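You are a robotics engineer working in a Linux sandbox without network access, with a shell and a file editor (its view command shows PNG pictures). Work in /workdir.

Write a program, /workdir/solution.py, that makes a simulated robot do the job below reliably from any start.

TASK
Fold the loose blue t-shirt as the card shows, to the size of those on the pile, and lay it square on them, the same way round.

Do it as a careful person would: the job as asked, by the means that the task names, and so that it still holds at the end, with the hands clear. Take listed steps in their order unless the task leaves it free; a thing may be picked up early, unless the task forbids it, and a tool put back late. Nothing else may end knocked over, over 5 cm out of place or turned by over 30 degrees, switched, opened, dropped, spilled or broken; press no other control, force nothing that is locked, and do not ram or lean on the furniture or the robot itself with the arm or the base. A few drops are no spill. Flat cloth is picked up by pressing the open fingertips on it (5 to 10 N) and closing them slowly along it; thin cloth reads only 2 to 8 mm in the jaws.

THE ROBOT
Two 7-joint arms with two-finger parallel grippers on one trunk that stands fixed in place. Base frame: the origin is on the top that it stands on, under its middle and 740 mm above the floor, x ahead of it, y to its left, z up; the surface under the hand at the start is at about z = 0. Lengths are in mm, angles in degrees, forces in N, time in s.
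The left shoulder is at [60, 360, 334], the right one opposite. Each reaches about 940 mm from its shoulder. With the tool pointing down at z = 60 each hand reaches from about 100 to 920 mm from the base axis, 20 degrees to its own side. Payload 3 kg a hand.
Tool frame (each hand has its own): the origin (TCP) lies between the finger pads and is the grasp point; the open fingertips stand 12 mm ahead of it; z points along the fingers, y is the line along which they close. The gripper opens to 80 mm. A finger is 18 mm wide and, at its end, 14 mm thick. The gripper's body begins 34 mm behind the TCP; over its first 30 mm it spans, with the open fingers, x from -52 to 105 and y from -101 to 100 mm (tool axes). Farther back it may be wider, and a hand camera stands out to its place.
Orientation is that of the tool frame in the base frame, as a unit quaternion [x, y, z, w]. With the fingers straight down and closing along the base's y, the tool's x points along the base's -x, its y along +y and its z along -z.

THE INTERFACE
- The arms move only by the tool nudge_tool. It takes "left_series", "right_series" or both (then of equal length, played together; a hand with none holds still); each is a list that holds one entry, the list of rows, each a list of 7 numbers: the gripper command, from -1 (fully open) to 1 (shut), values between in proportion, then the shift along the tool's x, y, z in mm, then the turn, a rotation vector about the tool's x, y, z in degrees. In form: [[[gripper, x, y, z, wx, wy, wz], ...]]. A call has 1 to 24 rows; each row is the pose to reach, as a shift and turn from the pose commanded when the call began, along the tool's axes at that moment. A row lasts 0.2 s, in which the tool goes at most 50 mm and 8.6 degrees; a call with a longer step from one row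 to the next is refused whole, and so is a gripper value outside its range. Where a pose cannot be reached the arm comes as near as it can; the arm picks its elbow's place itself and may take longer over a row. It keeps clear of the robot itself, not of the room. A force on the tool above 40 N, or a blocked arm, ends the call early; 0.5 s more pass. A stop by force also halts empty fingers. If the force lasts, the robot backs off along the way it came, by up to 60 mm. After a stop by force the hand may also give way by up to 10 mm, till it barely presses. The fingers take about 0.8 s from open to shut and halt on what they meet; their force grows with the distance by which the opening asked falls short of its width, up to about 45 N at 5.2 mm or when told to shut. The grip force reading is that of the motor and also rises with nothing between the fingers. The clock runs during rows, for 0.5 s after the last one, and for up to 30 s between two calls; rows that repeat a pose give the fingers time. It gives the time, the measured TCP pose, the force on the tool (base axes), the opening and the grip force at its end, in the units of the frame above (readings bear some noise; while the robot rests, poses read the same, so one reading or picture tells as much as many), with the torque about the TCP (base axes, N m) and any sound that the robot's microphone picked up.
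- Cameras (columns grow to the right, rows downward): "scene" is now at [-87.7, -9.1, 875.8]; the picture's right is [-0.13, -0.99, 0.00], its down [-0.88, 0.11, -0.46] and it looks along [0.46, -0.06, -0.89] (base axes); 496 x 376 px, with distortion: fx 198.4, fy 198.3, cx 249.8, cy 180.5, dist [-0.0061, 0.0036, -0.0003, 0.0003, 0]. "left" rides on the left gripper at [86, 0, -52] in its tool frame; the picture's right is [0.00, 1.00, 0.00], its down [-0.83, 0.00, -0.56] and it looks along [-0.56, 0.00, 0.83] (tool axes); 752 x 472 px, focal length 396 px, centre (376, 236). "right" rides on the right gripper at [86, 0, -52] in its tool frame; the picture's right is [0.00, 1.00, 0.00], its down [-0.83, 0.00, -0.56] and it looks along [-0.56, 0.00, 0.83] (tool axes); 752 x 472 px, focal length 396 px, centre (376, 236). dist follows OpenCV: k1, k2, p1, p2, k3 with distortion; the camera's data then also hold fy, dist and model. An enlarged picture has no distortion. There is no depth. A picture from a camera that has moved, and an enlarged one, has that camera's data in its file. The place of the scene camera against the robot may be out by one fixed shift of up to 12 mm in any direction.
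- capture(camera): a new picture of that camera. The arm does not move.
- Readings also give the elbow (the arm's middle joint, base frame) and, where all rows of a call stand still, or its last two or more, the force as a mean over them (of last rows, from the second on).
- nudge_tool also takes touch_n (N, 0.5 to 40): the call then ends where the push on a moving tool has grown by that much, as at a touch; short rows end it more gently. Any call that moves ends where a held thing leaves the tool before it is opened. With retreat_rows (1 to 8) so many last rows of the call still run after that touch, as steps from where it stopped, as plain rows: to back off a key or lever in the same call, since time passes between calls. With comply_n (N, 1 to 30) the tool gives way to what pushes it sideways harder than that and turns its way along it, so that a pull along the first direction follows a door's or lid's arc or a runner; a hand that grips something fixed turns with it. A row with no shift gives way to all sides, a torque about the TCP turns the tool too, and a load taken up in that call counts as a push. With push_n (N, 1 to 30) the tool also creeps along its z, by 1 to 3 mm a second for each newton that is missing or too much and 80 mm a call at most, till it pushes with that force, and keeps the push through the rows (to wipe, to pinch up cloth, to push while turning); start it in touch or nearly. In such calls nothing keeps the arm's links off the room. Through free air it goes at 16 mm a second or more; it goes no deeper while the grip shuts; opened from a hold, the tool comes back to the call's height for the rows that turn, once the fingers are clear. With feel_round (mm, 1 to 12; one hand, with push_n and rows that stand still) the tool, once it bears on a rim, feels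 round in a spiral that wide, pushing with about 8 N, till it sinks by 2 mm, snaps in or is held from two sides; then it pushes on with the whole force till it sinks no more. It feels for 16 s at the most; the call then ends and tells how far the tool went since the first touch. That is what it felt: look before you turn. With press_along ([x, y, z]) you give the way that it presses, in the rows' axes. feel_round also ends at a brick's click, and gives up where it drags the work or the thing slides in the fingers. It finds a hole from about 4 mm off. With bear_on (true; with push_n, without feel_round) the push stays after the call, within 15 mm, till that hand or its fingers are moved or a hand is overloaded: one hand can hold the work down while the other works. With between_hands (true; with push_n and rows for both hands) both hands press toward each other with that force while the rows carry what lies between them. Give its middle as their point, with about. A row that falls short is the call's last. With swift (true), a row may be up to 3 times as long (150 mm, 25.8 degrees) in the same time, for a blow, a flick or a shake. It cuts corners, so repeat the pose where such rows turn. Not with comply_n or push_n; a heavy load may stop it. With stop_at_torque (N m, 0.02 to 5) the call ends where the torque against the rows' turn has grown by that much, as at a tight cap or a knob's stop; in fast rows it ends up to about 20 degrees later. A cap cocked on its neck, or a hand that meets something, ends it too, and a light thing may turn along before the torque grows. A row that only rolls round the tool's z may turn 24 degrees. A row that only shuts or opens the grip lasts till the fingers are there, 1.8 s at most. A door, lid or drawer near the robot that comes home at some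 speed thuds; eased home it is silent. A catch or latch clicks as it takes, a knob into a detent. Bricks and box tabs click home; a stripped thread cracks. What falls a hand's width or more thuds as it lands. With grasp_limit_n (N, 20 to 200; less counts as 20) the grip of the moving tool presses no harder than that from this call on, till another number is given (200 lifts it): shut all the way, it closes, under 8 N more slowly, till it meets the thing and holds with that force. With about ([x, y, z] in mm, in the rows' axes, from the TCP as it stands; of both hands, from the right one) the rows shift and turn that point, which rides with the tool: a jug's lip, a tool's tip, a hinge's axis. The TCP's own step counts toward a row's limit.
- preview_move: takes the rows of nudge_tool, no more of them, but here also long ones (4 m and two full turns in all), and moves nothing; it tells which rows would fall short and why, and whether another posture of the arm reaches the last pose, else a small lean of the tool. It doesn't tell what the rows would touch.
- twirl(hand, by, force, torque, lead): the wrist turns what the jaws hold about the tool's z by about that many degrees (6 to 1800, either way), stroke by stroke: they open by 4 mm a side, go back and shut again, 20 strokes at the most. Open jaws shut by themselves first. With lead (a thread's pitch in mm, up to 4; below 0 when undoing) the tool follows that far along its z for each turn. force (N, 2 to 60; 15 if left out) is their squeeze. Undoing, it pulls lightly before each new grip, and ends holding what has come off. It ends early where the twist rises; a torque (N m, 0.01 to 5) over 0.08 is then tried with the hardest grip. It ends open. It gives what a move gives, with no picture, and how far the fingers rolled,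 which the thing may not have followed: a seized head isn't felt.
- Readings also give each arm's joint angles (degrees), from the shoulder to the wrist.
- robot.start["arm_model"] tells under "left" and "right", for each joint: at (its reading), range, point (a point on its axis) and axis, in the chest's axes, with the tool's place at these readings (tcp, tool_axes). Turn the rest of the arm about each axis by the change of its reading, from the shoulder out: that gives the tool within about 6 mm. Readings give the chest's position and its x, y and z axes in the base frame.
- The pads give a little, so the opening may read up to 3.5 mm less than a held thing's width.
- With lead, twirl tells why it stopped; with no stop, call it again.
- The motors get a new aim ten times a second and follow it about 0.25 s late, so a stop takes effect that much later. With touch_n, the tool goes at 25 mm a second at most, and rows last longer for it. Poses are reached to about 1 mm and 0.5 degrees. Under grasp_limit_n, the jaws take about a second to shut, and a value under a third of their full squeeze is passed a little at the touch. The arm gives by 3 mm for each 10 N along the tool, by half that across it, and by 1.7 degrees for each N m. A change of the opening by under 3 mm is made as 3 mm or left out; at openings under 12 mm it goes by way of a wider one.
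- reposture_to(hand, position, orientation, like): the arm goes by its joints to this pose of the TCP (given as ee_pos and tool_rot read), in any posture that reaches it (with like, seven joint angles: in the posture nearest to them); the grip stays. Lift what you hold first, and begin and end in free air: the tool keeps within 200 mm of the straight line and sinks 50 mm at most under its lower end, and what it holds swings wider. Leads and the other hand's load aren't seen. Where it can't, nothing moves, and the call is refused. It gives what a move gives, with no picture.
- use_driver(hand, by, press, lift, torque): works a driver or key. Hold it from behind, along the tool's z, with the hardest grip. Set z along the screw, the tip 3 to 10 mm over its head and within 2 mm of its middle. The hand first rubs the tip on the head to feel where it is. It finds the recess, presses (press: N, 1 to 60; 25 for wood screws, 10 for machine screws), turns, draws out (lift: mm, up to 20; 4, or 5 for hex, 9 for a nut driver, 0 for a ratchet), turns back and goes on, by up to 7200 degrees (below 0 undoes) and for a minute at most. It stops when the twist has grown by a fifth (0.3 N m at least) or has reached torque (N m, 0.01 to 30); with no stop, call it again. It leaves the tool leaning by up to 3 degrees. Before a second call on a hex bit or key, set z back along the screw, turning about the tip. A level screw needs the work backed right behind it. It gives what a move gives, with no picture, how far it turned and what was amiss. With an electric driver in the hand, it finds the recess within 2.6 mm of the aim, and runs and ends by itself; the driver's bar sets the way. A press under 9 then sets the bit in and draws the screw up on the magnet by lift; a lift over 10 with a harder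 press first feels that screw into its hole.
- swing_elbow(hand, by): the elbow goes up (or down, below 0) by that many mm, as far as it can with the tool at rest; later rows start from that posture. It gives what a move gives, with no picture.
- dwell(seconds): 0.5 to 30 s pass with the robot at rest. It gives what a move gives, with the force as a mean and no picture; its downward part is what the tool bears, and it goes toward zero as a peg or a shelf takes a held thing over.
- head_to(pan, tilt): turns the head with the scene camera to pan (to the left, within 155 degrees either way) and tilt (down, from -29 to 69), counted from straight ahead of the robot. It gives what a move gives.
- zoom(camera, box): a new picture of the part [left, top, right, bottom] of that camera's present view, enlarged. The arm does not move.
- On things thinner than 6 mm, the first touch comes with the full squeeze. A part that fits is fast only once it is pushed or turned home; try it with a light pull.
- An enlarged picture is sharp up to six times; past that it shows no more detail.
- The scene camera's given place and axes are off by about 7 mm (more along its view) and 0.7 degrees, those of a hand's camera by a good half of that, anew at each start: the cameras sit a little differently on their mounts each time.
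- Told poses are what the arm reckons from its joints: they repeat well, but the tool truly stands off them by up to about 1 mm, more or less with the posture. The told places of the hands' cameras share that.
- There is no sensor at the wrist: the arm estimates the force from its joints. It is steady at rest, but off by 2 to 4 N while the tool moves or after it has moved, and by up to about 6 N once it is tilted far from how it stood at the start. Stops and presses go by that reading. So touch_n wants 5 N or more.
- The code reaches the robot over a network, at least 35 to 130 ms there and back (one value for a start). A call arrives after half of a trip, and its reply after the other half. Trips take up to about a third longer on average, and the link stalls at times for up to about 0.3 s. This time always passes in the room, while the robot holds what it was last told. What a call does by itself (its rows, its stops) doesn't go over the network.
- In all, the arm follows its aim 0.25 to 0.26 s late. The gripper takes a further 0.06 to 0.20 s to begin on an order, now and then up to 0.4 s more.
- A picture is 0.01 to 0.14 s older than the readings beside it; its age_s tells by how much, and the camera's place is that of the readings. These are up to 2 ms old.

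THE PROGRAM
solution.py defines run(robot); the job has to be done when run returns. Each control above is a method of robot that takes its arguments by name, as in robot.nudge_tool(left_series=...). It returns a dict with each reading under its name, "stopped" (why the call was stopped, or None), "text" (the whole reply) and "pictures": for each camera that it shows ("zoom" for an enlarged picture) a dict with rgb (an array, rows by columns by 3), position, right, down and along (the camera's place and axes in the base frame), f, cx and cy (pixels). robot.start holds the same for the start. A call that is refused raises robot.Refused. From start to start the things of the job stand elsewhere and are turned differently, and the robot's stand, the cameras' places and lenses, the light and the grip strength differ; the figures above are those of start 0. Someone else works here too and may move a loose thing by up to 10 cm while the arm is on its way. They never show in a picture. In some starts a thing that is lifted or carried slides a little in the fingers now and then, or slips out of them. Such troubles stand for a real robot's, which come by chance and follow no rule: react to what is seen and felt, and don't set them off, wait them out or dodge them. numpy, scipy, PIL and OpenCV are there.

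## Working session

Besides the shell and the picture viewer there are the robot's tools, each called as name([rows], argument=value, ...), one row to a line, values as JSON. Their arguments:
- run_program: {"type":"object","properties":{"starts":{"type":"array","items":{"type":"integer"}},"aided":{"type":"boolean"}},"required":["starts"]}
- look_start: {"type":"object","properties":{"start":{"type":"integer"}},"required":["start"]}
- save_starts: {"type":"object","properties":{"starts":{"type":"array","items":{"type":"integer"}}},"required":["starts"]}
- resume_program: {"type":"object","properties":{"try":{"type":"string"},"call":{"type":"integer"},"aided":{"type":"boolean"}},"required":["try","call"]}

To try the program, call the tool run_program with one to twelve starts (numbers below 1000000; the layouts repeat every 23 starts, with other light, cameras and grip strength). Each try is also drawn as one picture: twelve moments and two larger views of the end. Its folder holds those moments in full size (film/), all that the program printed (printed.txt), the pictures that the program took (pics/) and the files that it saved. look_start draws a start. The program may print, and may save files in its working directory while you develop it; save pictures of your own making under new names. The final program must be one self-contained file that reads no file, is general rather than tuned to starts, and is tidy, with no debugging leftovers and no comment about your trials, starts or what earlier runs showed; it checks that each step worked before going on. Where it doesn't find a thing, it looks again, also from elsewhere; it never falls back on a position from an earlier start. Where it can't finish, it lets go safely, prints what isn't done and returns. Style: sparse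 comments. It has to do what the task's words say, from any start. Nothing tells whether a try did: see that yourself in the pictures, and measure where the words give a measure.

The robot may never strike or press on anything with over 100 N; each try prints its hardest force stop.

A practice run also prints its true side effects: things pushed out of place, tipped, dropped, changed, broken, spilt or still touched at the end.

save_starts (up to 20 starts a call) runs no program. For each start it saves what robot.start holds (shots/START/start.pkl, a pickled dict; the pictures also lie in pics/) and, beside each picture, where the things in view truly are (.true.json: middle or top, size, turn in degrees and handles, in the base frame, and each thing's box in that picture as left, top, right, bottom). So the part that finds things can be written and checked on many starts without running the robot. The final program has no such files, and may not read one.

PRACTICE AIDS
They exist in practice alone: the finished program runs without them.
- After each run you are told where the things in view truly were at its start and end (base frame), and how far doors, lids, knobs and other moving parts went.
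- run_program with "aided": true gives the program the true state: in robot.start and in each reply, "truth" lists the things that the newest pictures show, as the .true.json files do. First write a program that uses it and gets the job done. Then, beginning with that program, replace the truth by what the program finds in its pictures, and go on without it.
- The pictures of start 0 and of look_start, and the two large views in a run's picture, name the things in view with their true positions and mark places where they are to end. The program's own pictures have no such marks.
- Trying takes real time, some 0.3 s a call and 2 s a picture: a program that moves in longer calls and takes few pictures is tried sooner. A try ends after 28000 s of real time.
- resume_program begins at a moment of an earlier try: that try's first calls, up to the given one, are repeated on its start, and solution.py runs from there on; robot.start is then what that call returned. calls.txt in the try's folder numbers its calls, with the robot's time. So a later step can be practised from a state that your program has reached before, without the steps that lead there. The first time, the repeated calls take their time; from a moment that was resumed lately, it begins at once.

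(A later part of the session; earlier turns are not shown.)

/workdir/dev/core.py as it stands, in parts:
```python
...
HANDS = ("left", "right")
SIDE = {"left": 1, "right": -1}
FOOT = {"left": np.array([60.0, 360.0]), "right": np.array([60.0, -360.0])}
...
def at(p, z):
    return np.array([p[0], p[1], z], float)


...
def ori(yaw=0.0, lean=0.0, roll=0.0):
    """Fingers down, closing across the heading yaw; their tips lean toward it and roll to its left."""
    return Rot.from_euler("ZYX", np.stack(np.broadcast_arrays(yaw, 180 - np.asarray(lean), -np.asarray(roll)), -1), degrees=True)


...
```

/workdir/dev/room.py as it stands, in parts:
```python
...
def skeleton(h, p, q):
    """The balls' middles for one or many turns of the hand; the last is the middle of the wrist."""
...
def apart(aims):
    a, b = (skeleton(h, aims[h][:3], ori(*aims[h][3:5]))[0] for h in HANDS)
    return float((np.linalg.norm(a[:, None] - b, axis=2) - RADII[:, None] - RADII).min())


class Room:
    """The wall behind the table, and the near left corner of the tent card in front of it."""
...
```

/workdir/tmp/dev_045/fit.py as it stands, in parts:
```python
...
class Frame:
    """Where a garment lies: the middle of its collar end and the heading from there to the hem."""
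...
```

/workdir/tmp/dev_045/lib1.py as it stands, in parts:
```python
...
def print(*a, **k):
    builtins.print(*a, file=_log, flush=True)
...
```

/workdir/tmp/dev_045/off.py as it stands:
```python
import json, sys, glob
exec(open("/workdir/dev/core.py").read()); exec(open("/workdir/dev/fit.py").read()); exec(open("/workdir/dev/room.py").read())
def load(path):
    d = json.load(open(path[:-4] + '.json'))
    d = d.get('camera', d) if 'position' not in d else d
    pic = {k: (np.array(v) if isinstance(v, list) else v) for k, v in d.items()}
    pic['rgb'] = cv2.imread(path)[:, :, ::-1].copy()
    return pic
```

```bash
cd /workdir; cat tmp/t24.py; cat dev/e30.py; python - <<'E'
import pickle, numpy as np
L = pickle.load(open('tmp/layouts.pkl','rb'))
for k in (L if isinstance(L, dict) else range(len(L))): print(k, L[k])
E
```

```text
exec(open('/workdir/dev/off.py').read()); exec(open('/workdir/dev/see.py').read()); exec(open('/workdir/dev/tow.py').read()); import pickle,time
L=pickle.load(open('tmp/layouts.pkl','rb')); ims=[]
def px(p): p=np.asarray(p,float); return np.round(np.stack([(220-p[...,1])*.25,(740-p[...,0])*.25],-1)*8).astype(np.int32)
def line(im,P,c,closed=True): cv2.polylines(im,[px(P)],closed,c,1,cv2.LINE_AA,3)
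for k,v in L.items():
    R=Room(v['wall'],Frame(*v['card'])); goal=Frame(*v['pile']); start=Frame((v['wall']-170,R.middle),0)
    t=time.time(); plans=[(tow_plan(start,goal,s,R),s,tow_plan.legs) for s in ([-1],[-1,1])]
    (c,hand,pull,fr),s,legs=min(plans,key=lambda p:p[0][0]+15*len(p[1]))
    im=np.full((235,265,3),255,np.uint8); cv2.circle(im,tuple(px(FOOT['right'])),int(87*2),(0,0,0),1,cv2.LINE_AA,3)
    line(im,R.card.table([(0,0),(0,193),(-420,193),(-420,0)]),(0,0,0)); C=np.array([(1,1),(1,-1),(-1,-1),(-1,1)])*(104,118); line(im,goal.table(C),(0,160,0))
    for i,(hand,rim,pull,f,part) in enumerate(legs):
        line(im,hand,(0,0,255) if i==0 else (255,0,255),False)
        for r in rim[::4]: line(im,cv2.convexHull(r.astype(np.float32))[:,0],(255,190,150))
        line(im,f.table(C),(255,0,0))
    cv2.putText(im,f'{k} {s} {plans[0][0][0]:.0f} {plans[1][0][0]:.0f} mis {misplaced(legs[-1][3],goal):.0f}',(2,12),0,.4,(0,0,0)); ims.append(im)
ims+=[ims[0]*0]*(-len(ims)%6); cv2.imwrite('tmp/m.png',np.vstack([np.hstack(ims[i:i+6]) for i in range(0,len(ims),6)])); print(time.time()-t)
def run(robot):
    j = Hands(robot); a = j.arms; j.room = Room(740, Frame((500, -420), 0))
    j.go({h: (at(a.pos(h), 430),) for h in HANDS})
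    j.go({"left": ([260, 150, 240], (-135, 24, 0)), "right": ([260, -150, 240], (135, 24, 0))})
    log(a.now["left_joint angles"], [(q["range"]) for q in robot.start["arm_model"]["left"]["joints"]] if "joints" in robot.start["arm_model"]["left"] else robot.start["arm_model"]["left"])
    for x, y in ((150, 0), (180, 0), (210, 0), (210, 60), (400, 0)):
        for span in (140, 160, 180):
            s = f"x{x} y{y} span{span}: "
            for yaw in (135, 120):
                for lean in (6, 12, 18, 24, 30):
                    P = {h: (p, ori(sg * yaw, lean)) for (h, p), sg in zip(pair(x, y, 17, span).items(), (-1, 1))}
                    t = robot.preview_move(**{h + "_series": [[a.row(h, P[h][0] + [0, 0, 90], P[h][1], 0), a.row(h, *P[h], 0)]] for h in HANDS})["text"]
                    s += ("x" if "short" in t else "o") + f"{j.room.margin('left', *P['left'])[0]:.0f}/{apart(P):.0f} "
                    if "short" in t and lean in (6, 30) and yaw == 135 and span == 140: log("   ", t[:200])
                s += " | "
            log(s)
0 {'wall': 682, 'card': (array([ 408.43216914, -343.43332272]), -10.0), 'pile': ([20.0, -588.0], -3.0)}
1 {'wall': 720, 'card': (array([ 514.17006049, -426.89243456]), -14.0), 'pile': ([181.0, -579.0], 19.0)}
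2 {'wall': 734, 'card': (array([ 446.56450566, -498.20964258]), 5.0), 'pile': ([196.0, -602.0], -25.0)}
3 {'wall': 678, 'card': (array([ 442.97961438, -505.06340527]), -6.0), 'pile': ([145, -583], -13)}
4 {'wall': 738, 'card': (array([ 455.34286583, -353.44522342]), -11.0), 'pile': ([178.0, -621.0], 4.0)}
5 {'wall': 728, 'card': (array([ 375.83683747, -480.68137435]), 9.0), 'pile': ([164.0, -570.0], 18.0)}
6 {'wall': 728, 'card': (array([ 403.16991761, -328.38858423]), -5.0), 'pile': ([186.0, -565.0], -7.0)}
7 {'wall': 730, 'card': (array([ 301.32947736, -426.09827154]), 18.0), 'pile': ([102.0, -571.0], 14.0)}
8 {'wall': 738, 'card': (array([ 521.34286583, -252.44522342]), -11.0), 'pile': ([156.0, -581.0], -21.0)}
9 {'wall': 680, 'card': (array([ 456.17006049, -322.89243456]), -14.0), 'pile': ([25, -590], -3)}
10 {'wall': 732, 'card': (array([ 508.8876795 , -473.76012489]), -2.0), 'pile': ([262.0, -539.0], 15.0)}
11 {'wall': 730, 'card': (array([ 396.38392864, -224.78004973]), -4.0), 'pile': ([121.0, -580.0], -13.0)}
12 {'wall': 680, 'card': (array([ 409.14389219, -467.6596058 ]), -20.0), 'pile': ([52.0, -650.0], -19.0)}
13 {'wall': 738, 'card': (array([ 421.66548257, -450.61350132]), -8.0), 'pile': ([150, -600], 0)}
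14 {'wall': 730, 'card': (array([ 391.94730146, -296.65248201]), 12.0), 'pile': ([185.0, -584.0], 13.0)}
15 {'wall': 676, 'card': (array([ 409.11464904, -470.96213174]), -17.0), 'pile': ([104.0, -620.0], 9.0)}
16 {'wall': 730, 'card': (array([ 435.16991761, -373.38858423]), -5.0), 'pile': ([110.0, -585.0], 2.0)}
17 {'wall': 720, 'card': (array([ 431.20308777, -423.27135953]), 11.0), 'pile': ([145.0, -617.0], -7.0)}
18 {'wall': 686, 'card': (array([ 461.53931279, -313.4895226 ]), -9.0), 'pile': ([63.0, -584.0], 4.0)}
19 {'wall': 728, 'card': (array([ 494.16991761, -320.38858423]), -5.0), 'pile': ([155.0, -707.0], 19.0)}
20 {'wall': 730, 'card': (array([ 464.12209106, -378.53603902]), -16.0), 'pile': ([167.0, -591.0], -3.0)}
21 {'wall': 728, 'card': (array([ 440.83683747, -305.68137435]), 9.0), 'pile': ([159.0, -588.0], -18.0)}
22 {'wall': 730, 'card': (array([ 519.17970277, -503.3478268 ]), -1.0), 'pile': ([258.0, -662.0], 9.0)}
```

```bash
cd /workdir; ls runs | tail -5; ls runs/047_start1 runs/040_start1 | head -80; cat runs/040_start1/log.txt; cat dev/sum.sh dev/big.py dev/rows.py
```

```text
046_start21
046_start3
046_start4
046_start5
047_start1
runs/040_start1:
calls.txt
film
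film.png
log.txt
pics
printed.txt
s02_pile.png
scan_pile.pkl
solution.py
trace.txt
v01_a.png

runs/047_start1:
calls.txt
film
film.png
k01_s0.pkl
k02_s1.pkl
k03_side.pkl
k04_side.pkl
log.txt
pics
printed.txt
solution.py
trace.txt
v01_s0.png
v02_s1.png
v03_side.png
v04_side.png
   truth [[458, -130, 11], [493, -207, 16], [377, -271, 9], [322, -182, 9], [450, -197, 7]] open 0.28 top 50.0
package [-102.8, -126.5] [103.6, 123.9] [206.5, 250.4]
[361.5, -241.9] -149.32
  take right [309.8, -359.9] [-14.3, -24.0, 0.0] -35.38
  fine right [14.0, 26.0] [18.4, 10.2]
  pinch 280.1 {'right': ([329.7, -350.3, 21.9], 6.8, 8.9)}
[328.2, -349.7] [109.2, -702.1]
[218.2, -505.3, 147.0] [([181.0, -579.0, 52.0], -71.0)] [1.8, -1.8, -1.0]
[181.9, -570.9, 157.0] [([181.0, -579.0, 52.0], -71.0)] [2.0, 0.5, -1.9]
[145.5, -636.5, 147.0] [([180.0, -583.0, 52.0], -70.0)] [1.1, -0.1, -0.8]
[109.2, -702.1, 90.0] [([180.0, -583.0, 52.0], -70.0)] [3.4, 1.3, 1.3]
free [([180.0, -583.0, 52.0], -70.0)] [0.8, -0.1, -0.5]
scan pile [6.0, 14.0, 22.0, 30.0, 36.0, 40.0, 44.0] truth top 105.0
end [([180.0, -583.0, 52.0], -70.0)] [1.3, -2.2, -0.9]
#!/bin/bash
# usage: sum.sh NNN [pattern]
for d in $(ls -d /workdir/runs/$1_start* | sort -V); do echo "== $(basename $d)"; grep -E "${2:-STATE|TROUBLE|STOP|CRASH|Error|FLAT|GAVE|tight|reposture}" $d/log.txt | cut -c1-${3:-150}; done
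# usage: big.py cols x0 x1 y0 y1 scale z pkl... ; rectified crops with more contrast
import sys; exec(open('/workdir/dev/off.py').read()); import pickle, os
cols=int(sys.argv[1]); x0,x1,y0,y1,sc,z=map(float,sys.argv[2:8]); ims=[]
for f in sys.argv[8:]:
    d=pickle.load(open(f,'rb')); X,Y=np.meshgrid(np.arange(x1,x0,-1/sc),np.arange(y1,y0,-1/sc),indexing='ij')
    im=cv2.remap(d['pic']['rgb'],project(d['pic'],np.dstack([X,Y,X*0+z])).astype(np.float32),None,cv2.INTER_CUBIC)[:,:,::-1].astype(np.float32)
    b=warmth(im[:,:,::-1])<-0.3; m=np.median(im[...,0][b]) if b.any() else 100; g=(im[...,0]/m)[...,None]**1.6
    im=np.where(b[...,None],im*g*170/m,im).clip(0,255).astype(np.uint8)
    for t in d['truth'] or []:
        if t['name']=='blue t-shirt':
            for p,s in zip(t['own_corners']+[t['neck']],['H1','H2','S1','S2','N']):
                q=(int((y1-p[1])*sc),int((x1-p[0])*sc)); cv2.circle(im,q,2,(0,255,0),-1); cv2.putText(im,f'{s} {p[2]:.0f}',q,0,0.35,(0,255,0),1)
    cv2.putText(im,f.split('start')[-1][:-4],(2,12),0,0.45,(0,255,255),1); ims.append(im)
ims+=[ims[0]*0]*(-len(ims)%cols)
if os.path.exists('/workdir/tmp/m.png'): os.remove('/workdir/tmp/m.png')
cv2.imwrite('/workdir/tmp/m.png',np.vstack([np.hstack(ims[i:i+cols]) for i in range(0,len(ims),cols)]))
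# usage: rows.py width pattern dir... ; one row for each dir
import sys, cv2, glob, os, re, numpy as np
w=int(sys.argv[1]); rows=[]
for d in sys.argv[3:]:
    fs=[f for f in sorted(glob.glob(d+'/v*.png')) if re.search(sys.argv[2],os.path.basename(f))][:1600//w]
    ims=[]
    for f in fs:
        im=cv2.imread(f); im=im[10:360,60:480] if im.shape[1]==510 else im
        im=cv2.resize(im,(w,int(w*350/420)),interpolation=cv2.INTER_AREA); cv2.putText(im,d.split('start')[-1]+' '+os.path.basename(f)[1:-4],(2,12),0,0.4,(0,255,255),1); ims.append(im)
    if ims: rows.append(np.hstack(ims))
W=max(r.shape[1] for r in rows)
if os.path.exists('/workdir/tmp/m.png'): os.remove('/workdir/tmp/m.png')
cv2.imwrite('/workdir/tmp/m.png',np.vstack([np.pad(r,((0,0),(0,W-r.shape[1]),(0,0))) for r in rows]))
```

```bash
cd /workdir; cat dev/off.py; python tmp/t24.py; cat dev/scan.py; tail -40 runs/040_start1/solution.py
```

```text
import json, sys, glob
exec(open("/workdir/dev/core.py").read()); exec(open("/workdir/dev/fit.py").read()); exec(open("/workdir/dev/room.py").read())
def load(path):
    d = json.load(open(path[:-4] + '.json'))
    d = d.get('camera', d) if 'position' not in d else d
    pic = {k: (np.array(v) if isinstance(v, list) else v) for k, v in d.items()}
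    pic['rgb'] = cv2.imread(path)[:, :, ::-1].copy()
    return pic
0.2719461917877197
def relief(pics, centre, size=170, heights=np.arange(-6, 130, 2.0)):
    """Heights on a 2 mm grid round a place, from pictures taken side by side."""
    g = np.arange(size, -size, -2.0)
    xy = np.stack(np.meshgrid(g + centre[0], g + centre[1], indexing="ij"), -1)
    greys = []
    for p in pics:
        v = np.log(np.asarray(p["rgb"], np.float32).sum(2) + 20)
        greys.append(cv2.GaussianBlur(v, (0, 0), 0.8) - cv2.GaussianBlur(v, (0, 0), 5))
    blur = lambda v: cv2.GaussianBlur(v, (0, 0), 2.5)
    score = []
    for z in heights:
        P = np.dstack([xy, np.full(xy.shape[:2], z)])
        w = np.array([cv2.remap(v, project(p, P).astype(np.float32), None, cv2.INTER_LINEAR) for p, v in zip(pics, greys)])
        score.append(blur(w.mean(0) ** 2) / (blur((w ** 2).mean(0)) + 1e-6))
    return ndi.median_filter(heights[np.argmax(score, 0)], 5), xy
def scan(j, h, c, tag, z0=0, d=55, zc=250):
    pics = []
    for dx, dy in ((0, d), (d, 0), (0, -d), (-d, 0)):
        j.go({h: (at(np.add(c, [dx + 42, dy]), z0 + zc - 30), (0, -34, 0), OPEN)}, rest=1)
        r = j.robot.capture(camera=h); pics.append(r["pictures"][h])
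    pickle.dump(pics, open(f"scan_{tag}.pkl", "wb"))
    Z, xy = relief(pics, c, heights=np.arange(z0 - 6, z0 + 70, 2.0))
    im = cv2.remap(np.asarray(pics[0]["rgb"]), project(pics[0], np.dstack([xy, Z])).astype(np.float32), None, cv2.INTER_LINEAR)
    col = cv2.applyColorMap(np.clip((Z - z0) * 255 / 50, 0, 255).astype(np.uint8), cv2.COLORMAP_JET)
    m = ndi.binary_erosion(ndi.binary_fill_holes(largest(warmth(im) < -0.25)), iterations=3)
    log("scan", tag, np.percentile(Z[m] - z0, [5, 25, 50, 75, 90, 97, 99.5]), "truth top", (shirt_truth(r) or {}).get("top_z"))
    _n[0] += 1; cv2.imwrite(f"s{_n[0]:02d}_{tag}.png", cv2.resize(np.hstack([np.clip(im[:, :, ::-1] * 1.6, 0, 255).astype(np.uint8), col]), None, fx=2, fy=2))
        greys.append(cv2.GaussianBlur(v, (0, 0), 0.8) - cv2.GaussianBlur(v, (0, 0), 5))
    blur = lambda v: cv2.GaussianBlur(v, (0, 0), 2.5)
    score = []
    for z in heights:
        P = np.dstack([xy, np.full(xy.shape[:2], z)])
        w = np.array([cv2.remap(v, project(p, P).astype(np.float32), None, cv2.INTER_LINEAR) for p, v in zip(pics, greys)])
        score.append(blur(w.mean(0) ** 2) / (blur((w ** 2).mean(0)) + 1e-6))
    return ndi.median_filter(heights[np.argmax(score, 0)], 5), xy
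def scan(j, h, c, tag, z0=0, d=55, zc=250):
    pics = []
    for dx, dy in ((0, d), (d, 0), (0, -d), (-d, 0)):
        j.go({h: (at(np.add(c, [dx + 42, dy]), z0 + zc - 30), (0, -34, 0), OPEN)}, rest=1)
        r = j.robot.capture(camera=h); pics.append(r["pictures"][h])
    pickle.dump(pics, open(f"scan_{tag}.pkl", "wb"))
    Z, xy = relief(pics, c, heights=np.arange(z0 - 6, z0 + 70, 2.0))
    im = cv2.remap(np.asarray(pics[0]["rgb"]), project(pics[0], np.dstack([xy, Z])).astype(np.float32), None, cv2.INTER_LINEAR)
    col = cv2.applyColorMap(np.clip((Z - z0) * 255 / 50, 0, 255).astype(np.uint8), cv2.COLORMAP_JET)
    m = ndi.binary_erosion(ndi.binary_fill_holes(largest(warmth(im) < -0.25)), iterations=3)
    log("scan", tag, np.percentile(Z[m] - z0, [5, 25, 50, 75, 90, 97, 99.5]), "truth top", (shirt_truth(r) or {}).get("top_z"))
    _n[0] += 1; cv2.imwrite(f"s{_n[0]:02d}_{tag}.png", cv2.resize(np.hstack([np.clip(im[:, :, ::-1] * 1.6, 0, 255).astype(np.uint8), col]), None, fx=2, fy=2))
def pile_truth(j, tag):
    r = j.robot.capture(camera="right")
    log(tag, [(t["centre"], t["yaw"]) for t in r["truth"] if t["name"].startswith("folded") and t["centre"][2] > 45], j.arms.now["right_wrist_force"])
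def run(robot):
    j = Job(robot); a = j.arms
    a.reposture("right", [330, -330, 300], ori(0, -10)); j.look("a", None)
    P = j.shape.points; (c, (w, l), ang) = cv2.minAreaRect(P.astype(np.float32)); hd = wrap(ang + 150, 90) - 150
    f = Frame(c, hd); lo, hi = box(j, f, "package"); log(f.origin, f.heading)
    pile = Frame((181, -579), 19); top = 62
    out = unit(f.down + f.side)
    s = Spot(j.shape.tip(f.table(hi), out), out, out, inset=20, opening=44, thick=6)
    j.take({"right": s}, {"right": {f.heading + 45 + 90: 0}}, -24)
    p = a.pos("right")[:2]; goal = pile.table([-107 + 14, -122 + 14]); log(p, goal)
    mid = goal - 300 * along(pile.heading - 180 + 42)
    way = [(at(p, 40),), (at(p + out * 15, top + 60),)] + [(at(mid + (goal - mid) * t, top + z),) for t, z in ((0.25, 85), (0.5, 95), (0.75, 85), (0.92, 50))] + [(at(goal, top + 28),)]
    for part in (way[:3], way[3:4], way[4:5], way[5:]):
        j.go({"right": part}, step=30); pile_truth(j, a.pos("right"))
    j.let_go(["right"], comb=out * 10); pile_truth(j, "free")
    j.go({"right": (at(a.pos("right"), 300),)})
    scan(j, "right", pile.origin + [20, 0], "pile", 62, zc=330); pile_truth(j, "end")
```

View /workdir/runs/040_start1/s02_pile.png

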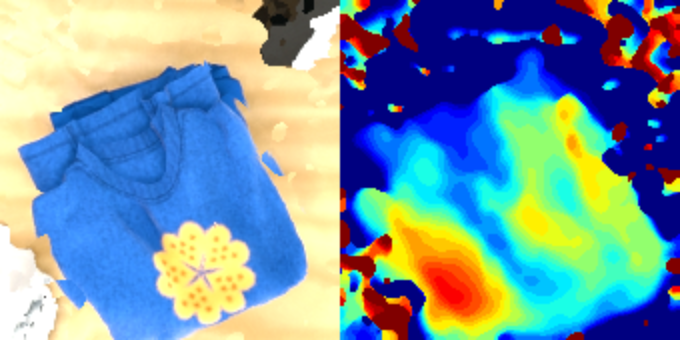

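View /workdir/tmp/m.png

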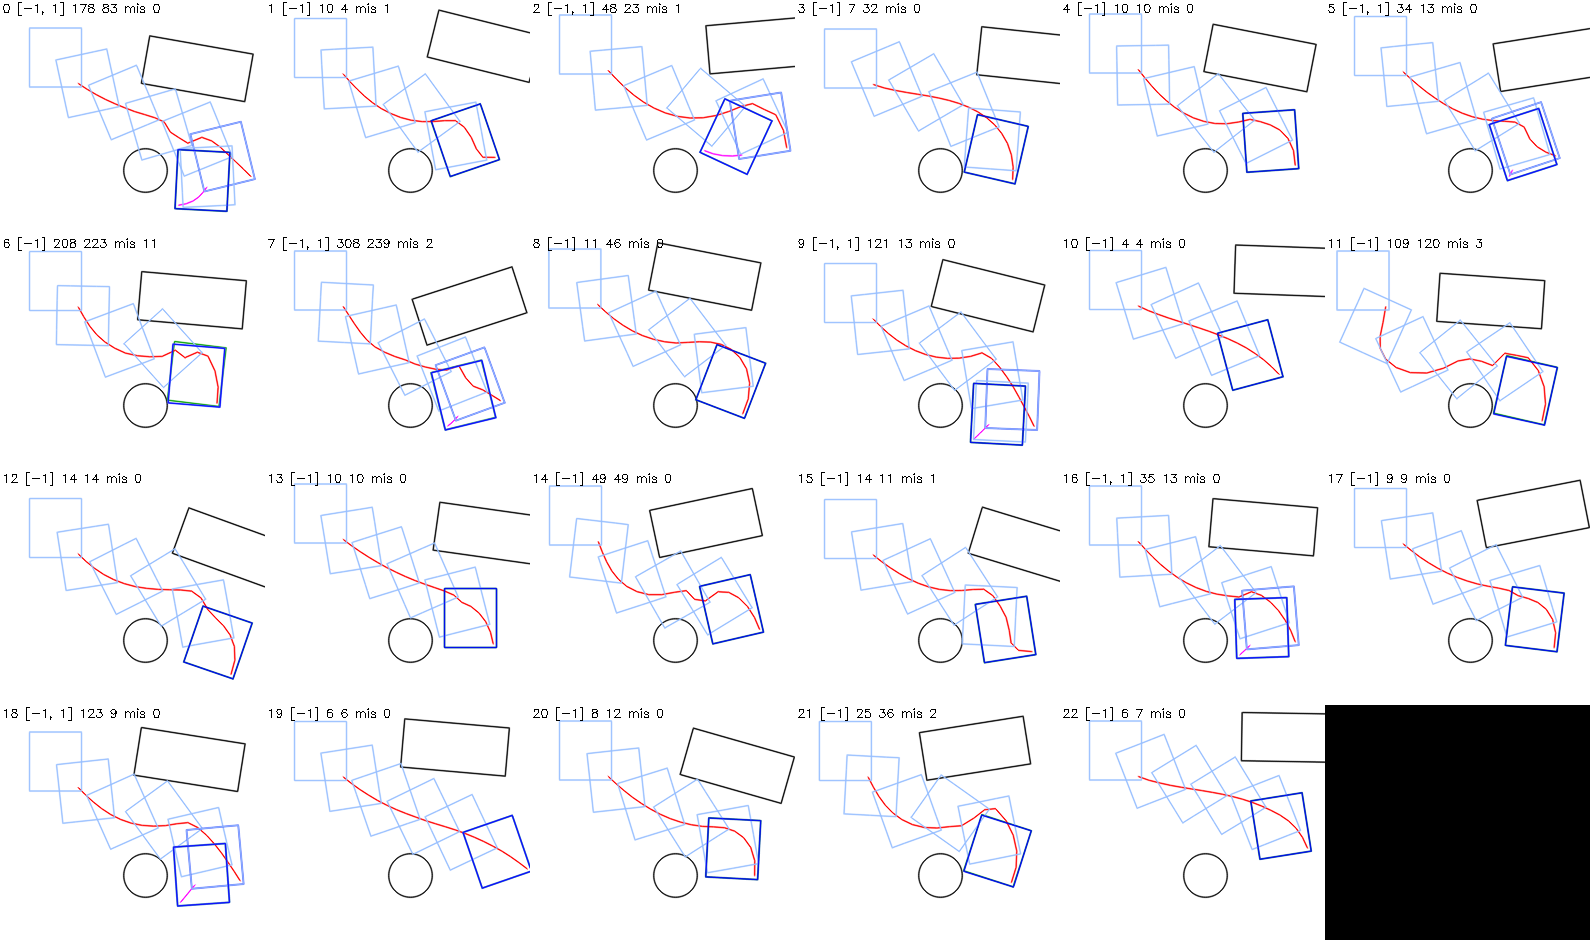

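```bash
cd /workdir; cat runs/047_start1/log.txt | cut -c1-200; python dev/big.py 3 130 740 -310 330 0.8 3 runs/047_start1/k0[234]*.pkl
```

```text
room 720.0 [515.5, -421.6] -13.5
  hem -1.41 [3.5, 7.0, 15.1] [60.8, 53.4]
  hem 30.82 [43.0, 117.7, 173.6] [-145.7, -75.2]
  hem 148.75 [6.3, 34.8, 74.7] [14.5, 61.9]
  hem 176.64 [6.9, 97.9, 172.1] [-23.5, -16.6]
  sleeves [0.67, 0.67]
117.9 STATE 0 area 1.02 up False hem -1.41 sleeves False
   truth [[672, 139, 5], [659, -154, 14], [292, -245, 10], [323, 261, 3], [202, 14, 2]] open 0.96 top 26.0
  flat 16.49 3.46 13.04 -14.97 -1.66
HEM [[668.7, 147.9], [661.6, -173.0]]
  take left [652.9, 136.2] [-1.3, 6.0] 19.12
  take right [646.3, -160.6] [-1.3, 0.0] 19.66
  fine left [6.0, 4.0] [7.5, 1.5]
  take left [660.4, 137.7] [-1.3, 12.0] 17.94
  fine right [8.0, 10.0] [13.4, 14.5]
  take right [659.8, -146.1] [-1.3, 12.0] 18.52
  pinch 131.8 {'left': ([658.4, 136.9, 15.6], 3.8, 3.6), 'right': ([660.3, -144.2, 16.6], 4.2, 0.4)}
  span 289.84
  hem -1.52 [1.7, 4.4, 16.6] [31.4, 31.7]
  hem 177.22 [3.6, 98.2, 172.7] [-31.6, -23.7]
  hem 200.61 [10.7, 34.4, 54.8] [60.6, -6.7]
  sleeves [0.73, 0.26, 0.16, 0.72]
154.7 STATE 1 area 0.99 up False hem -1.52 sleeves True
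   truth [[662, 151, 14], [653, -153, 19], [288, -171, 1], [316, 164, 9], [187, 18, 3]] open 0.92 top 32.0
  flat 13.62 2.61 6.86 -17.39 -1.1
FLAT
  hem -1.52 [1.7, 4.4, 16.6] [31.4, 31.7]
  hem 177.22 [3.6, 98.2, 172.7] [-31.6, -23.7]
  hem 200.61 [10.7, 34.4, 54.8] [60.6, -6.7]
  take right [343.4, 206.6] [-2.3, 0.0] 56.0
  fine right [14.0, 8.0] [28.0, 11.8]
  take right [371.4, 218.5] [-2.3, 0.0] 56.0
  pinch 166.3 {'right': ([372.1, 219.0, 15.1], 3.8, 4.3)}
  take left [640.9, 145.4] [-2.3, 0.0] 25.08
  fine left [6.0, 10.0] [10.6, 7.6]
  take left [651.5, 153.0] [-2.3, 0.0] 14.5
  pinch 173.5 {'left': ([649.5, 153.0, 14.2], 3.4, 4.4)}
   truth [[660, 54, 15], [659, -138, 17], [293, -169, 1], [319, 74, 13], [192, 27, 2]] open 0.74 top 31.0
  edges [105.0, -186.8] [102.5, -215.9] [102.6, -166.6] [106.4, -162.8] [110.1, -161.1]
  take left [259.6, -199.1] [-2.3, 0.0] 56.0
  fine left [4.0, 10.0] [10.8, 9.9]
  take left [270.4, -189.2] [-2.3, 0.0] 56.0
  pinch 197.7 {'left': ([268.0, -189.1, 14.8], 3.4, -0.8)}
  take right [631.2, -151.9] [-2.3, 0.0] 34.84
  fine right [8.0, 6.0] [20.5, 23.6]
  take right [651.6, -128.3] [-2.3, 6.0] 20.39
  pinch 208.6 {'right': ([652.0, -127.4, 15.8], 6.5, 3.2)}
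   truth [[660, 40, 15], [655, -23, 13], [289, 2, 13], [317, 73, 13], [190, 17, 2]] open 0.5 top 40.0
  edges [97.0, -86.7] [96.5, -88.4] [96.6, -90.5] [98.4, -92.1] [100.1, -89.0]
  strip 503.0
  take left [205.1, 96.4] [-137.3, 30.0] -4.84
  take right [195.1, -58.4] [132.7, 30.0] 0.53
  fine left [22.0, 18.0] [19.4, 15.5]
  take left [224.6, 111.9] [-137.3, 30.0] -3.32
  fine right [14.0, 4.0] [12.7, 6.3]
  take right [207.8, -52.1] [132.7, 30.0] 5.19
  pinch 235.0 {'left': ([222.4, 111.9, 20.1], 2.3, 1.3), 'right': ([208.7, -52.0, 19.1], 3.4, 5.5)}
  span 164.92 43.1
  tight left [677.3, 94.5, 32.0] [-42.3, 28.0] -16.25
240.2 STOP stopped in row 14 (left hand): the force on the tool passed its limit at 48 N (the readings are from after the stop); th
240.2 SHORT left [668.9, 95.2, 37.9, -43.3, 28.0, -0.1] aim [677.3, 94.5, 32.0, -42.3, 28.0, 0.0] [5.9, 44.3, 18.9, 115.1, 13.8, -3.4, -40.6] left joints allow a turn about the tool's z of: [230.0, -1
GAVE UP a move fell short
```

View /workdir/tmp/m.png

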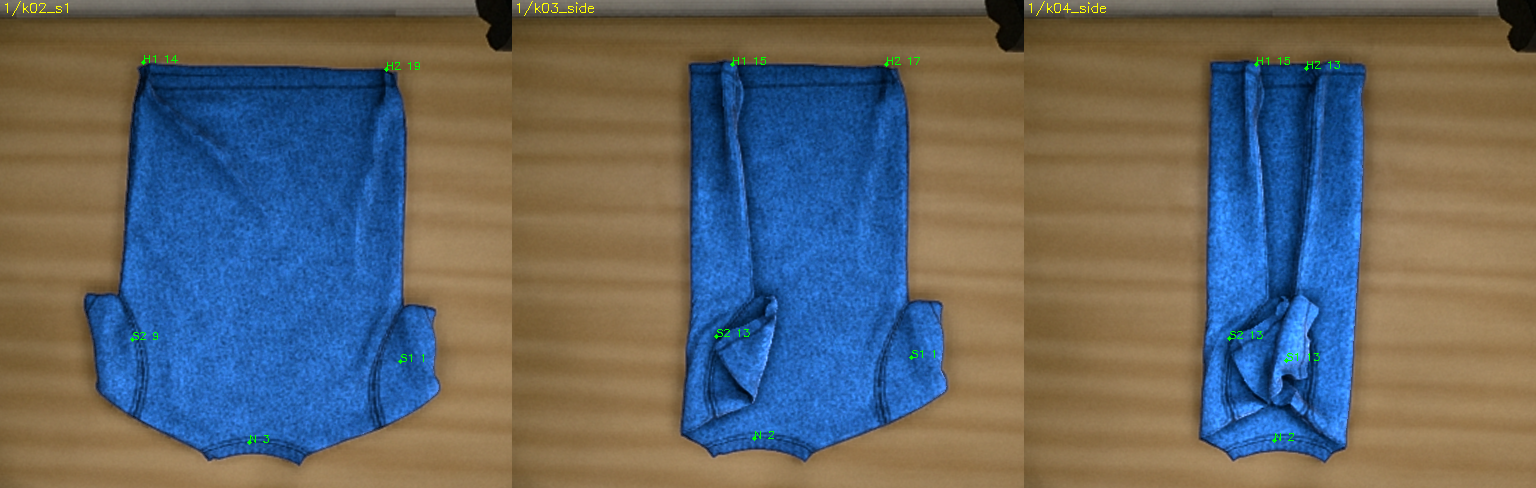

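```bash
cd /workdir; python - <<'E'
exec(open('dev/off.py').read()); import pickle
d=pickle.load(open('runs/047_start1/k04_side.pkl','rb'))
for t in d['truth']: print({k:v for k,v in t.items()})
R=Room(678,Frame((440,-500),0))
for x in (165,185,210):
  for y in (0,70):
    s=f'x{x} y{y} '
    for lean in (12,18,24,30):
        P=pair=({h:np.r_[x,y+SIDE[h]*76,18,-135*SIDE[h],lean] for h in HANDS})
        def reach(p): return np.linalg.norm(skeleton('left',p,ori(-135,lean))[0,-1]-at(FOOT['left'],334))
        s+=f"| l{lean} ap{apart(P):.0f} r{reach(P['left'][:3]):.0f}/{reach(P['left'][:3]+[0,0,82]):.0f}/{reach(P['left'][:3]+[60,0,82]):.0f} "
    print(s)
E
grep -h "^x" runs/04[4-7]*/log.txt | head -20; grep -n "pinch\|  fine" runs/047_start1/log.txt | tail -1; grep -E "^2(2[5-9]|3[0-9])" runs/047_start1/trace.txt | cut -c1-330
```

```text
{'name': 'blue t-shirt', 'centre': [411.0, 15.0, 8.0], 'corners': [[666.0, -90.0, 4.0], [671.0, 101.0, 6.0], [207.0, 115.0, 11.0], [196.0, -63.0, 11.0]], 'top_z': 40.0, 'own_corners': [[660.0, 40.0, 15.0], [655.0, -23.0, 13.0], [289.0, 2.0, 13.0], [317.0, 73.0, 13.0]], 'lies_open': 0.5, 'neck': [190.0, 17.0, 2.0]}
{'name': 'folded blue t-shirt', 'centre': [181.0, -579.0, 52.0], 'size': [215.0, 244.0, 21.0], 'yaw': -71.0, 'tilt': 0, 'foot_top_z': [41.0, 62.0]}
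x165 y0 | l12 ap4 r233/206/237 | l18 ap13 r235/206/238 | l24 ap22 r238/208/241 | l30 ap30 r241/211/246 
x165 y70 | l12 ap4 r184/149/186 | l18 ap13 r188/153/191 | l24 ap22 r192/159/198 | l30 ap30 r197/164/205 
x185 y0 | l12 ap4 r241/215/249 | l18 ap13 r243/215/251 | l24 ap22 r246/218/254 | l30 ap30 r250/221/259 
x185 y70 | l12 ap4 r193/160/200 | l18 ap13 r197/165/206 | l24 ap22 r202/170/213 | l30 ap30 r207/177/221 
x210 y0 | l12 ap4 r253/228/265 | l18 ap13 r255/229/268 | l24 ap22 r258/232/272 | l30 ap30 r263/236/277 
x210 y70 | l12 ap4 r205/176/219 | l18 ap13 r210/181/225 | l24 ap22 r216/187/233 | l30 ap30 r222/194/241 
x150 y0 span140: o13/-17 x11/-8 x12/1 x15/10 o13/18  | o10/15 x5/26 x6/37 o9/48 o11/58  | 
x150 y0 span160: o5/3 x3/12 o5/21 o8/30 o11/38  | x2/35 x-2/46 o-1/57 x2/68 x5/78  | 
x150 y0 span180: x-3/23 x-4/32 o-2/41 o1/50 o4/58  | x-6/55 x-9/66 x-8/77 x-4/88 x-2/98  | 
x180 y0 span140: o23/-17 x22/-8 x23/1 x23/10 x13/18  | o20/15 x16/26 x16/37 o18/48 o13/58  | 
x180 y0 span160: o15/3 x15/12 x16/21 x19/30 o13/38  | o12/35 x8/46 o9/57 o11/68 o13/78  | 
x180 y0 span180: o8/23 x7/32 x9/41 o13/50 o13/58  | o4/55 x1/66 o2/77 o5/88 o7/98  | 
x210 y0 span140: o36/-17 o35/-8 o33/1 o23/10 o13/18  | o32/15 x28/26 x28/37 x23/48 o13/58  | 
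x210 y0 span160: o28/3 x28/12 x30/21 x23/30 o13/38  | o24/35 o21/46 x21/57 o23/68 o13/78  | 
x210 y0 span180: o21/23 o21/32 x23/41 o23/50 o13/58  | o17/55 x14/66 o15/77 o17/88 o13/98  | 
x210 y60 span140: o-8/-17 x-6/-8 x-2/1 x3/10 o9/18  | o-12/15 x-12/26 x-10/37 x-7/48 x-4/58  | 
x210 y60 span160: o-15/3 x-13/12 x-8/21 x-3/30 x4/38  | o-18/35 x-18/46 x-16/57 x-12/68 x-9/78  | 
x210 y60 span180: o-21/23 x-19/32 o-14/41 x-8/50 o-1/58  | x-25/55 x-24/66 x-21/77 x-18/88 x-14/98  | 
x400 y0 span140: o52/-17 o43/-8 o33/1 o23/10 o13/18  | o52/15 o43/26 o33/37 o23/48 o13/58  | 
x400 y0 span160: o52/3 o43/12 o33/21 o23/30 o13/38  | o52/35 o43/46 o33/57 o23/68 o13/78  | 
x400 y0 span180: o52/23 o43/32 o33/41 o23/50 o13/58  | o52/55 o43/66 o33/77 o23/88 o13/98  | 
57:  pinch 235.0 {'left': ([222.4, 111.9, 20.1], 2.3, 1.3), 'right': ([208.7, -52.0, 19.1], 3.4, 5.5)}
228.2 w733 n22 {} l [203.0, 97.0, 101.5] e[-2.0, 1.0, 2.0, 0.0, 0.0, -0.0] q[89, -8, -35, 169, 63, 29, -143] w39.9 g0.1 F[-0.1, -0.1, 0.3] | r [194.9, -58.5, 100.6] e[-0.0, -0.0, 1.0, -0.0, 0.0, -0.0] q[19, -4, 43, 164, 79, 31, -144] w39.5 g0.1 F[-1.5, -0.1, -0.7]
229.6 w737 n2 {} l [223.0, 111.9, 41.0] e[-2.0, -0.0, 1.0, -0.0, 0.0, -0.0] q[88, 12, -35, 162, 84, 38, -165] w39.9 g0.1 F[-0.1, 1.7, -0.5] | r [208.1, -51.8, 40.6] e[0.0, 0.0, 0.0, 0.0, 0.0, -0.0] q[18, 17, 41, 157, 85, 18, -159] w39.5 g0.1 F[0.3, -1.2, -1.0]
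233.2 w757 n3 {'touch_n': 16} l [222.4, 111.8, 19.7] e[-2.0, -0.0, 1.0, 0.0, 0.0, -0.0] q[-5, 24, 51, 162, 69, 12, -161] w39.9 g0.0 F[-1.7, 0.4, 1.8] | r [207.9, -52.4, 19.2] e[0.0, -0.0, 1.0, 0.0, -0.0, -0.0] q[19, 23, 40, 154, 90, 14, -166] w39.5 g0.0 F[0.2, 0.5, 5.0]
235.0 w772 n2 {} l [222.4, 111.9, 20.1] e[-2.0, -0.0, 2.0, 0.0, 0.0, -0.0] q[-5, 24, 52, 162, 69, 12, -161] w2.3 g23.1 F[-1.6, 0.2, 1.3] | r [208.7, -52.0, 19.1] e[1.0, 0.0, 1.0, -0.0, -0.0, -0.0] q[19, 23, 40, 154, 89, 14, -165] w3.4 g22.8 F[1.0, 1.8, 5.5]
```

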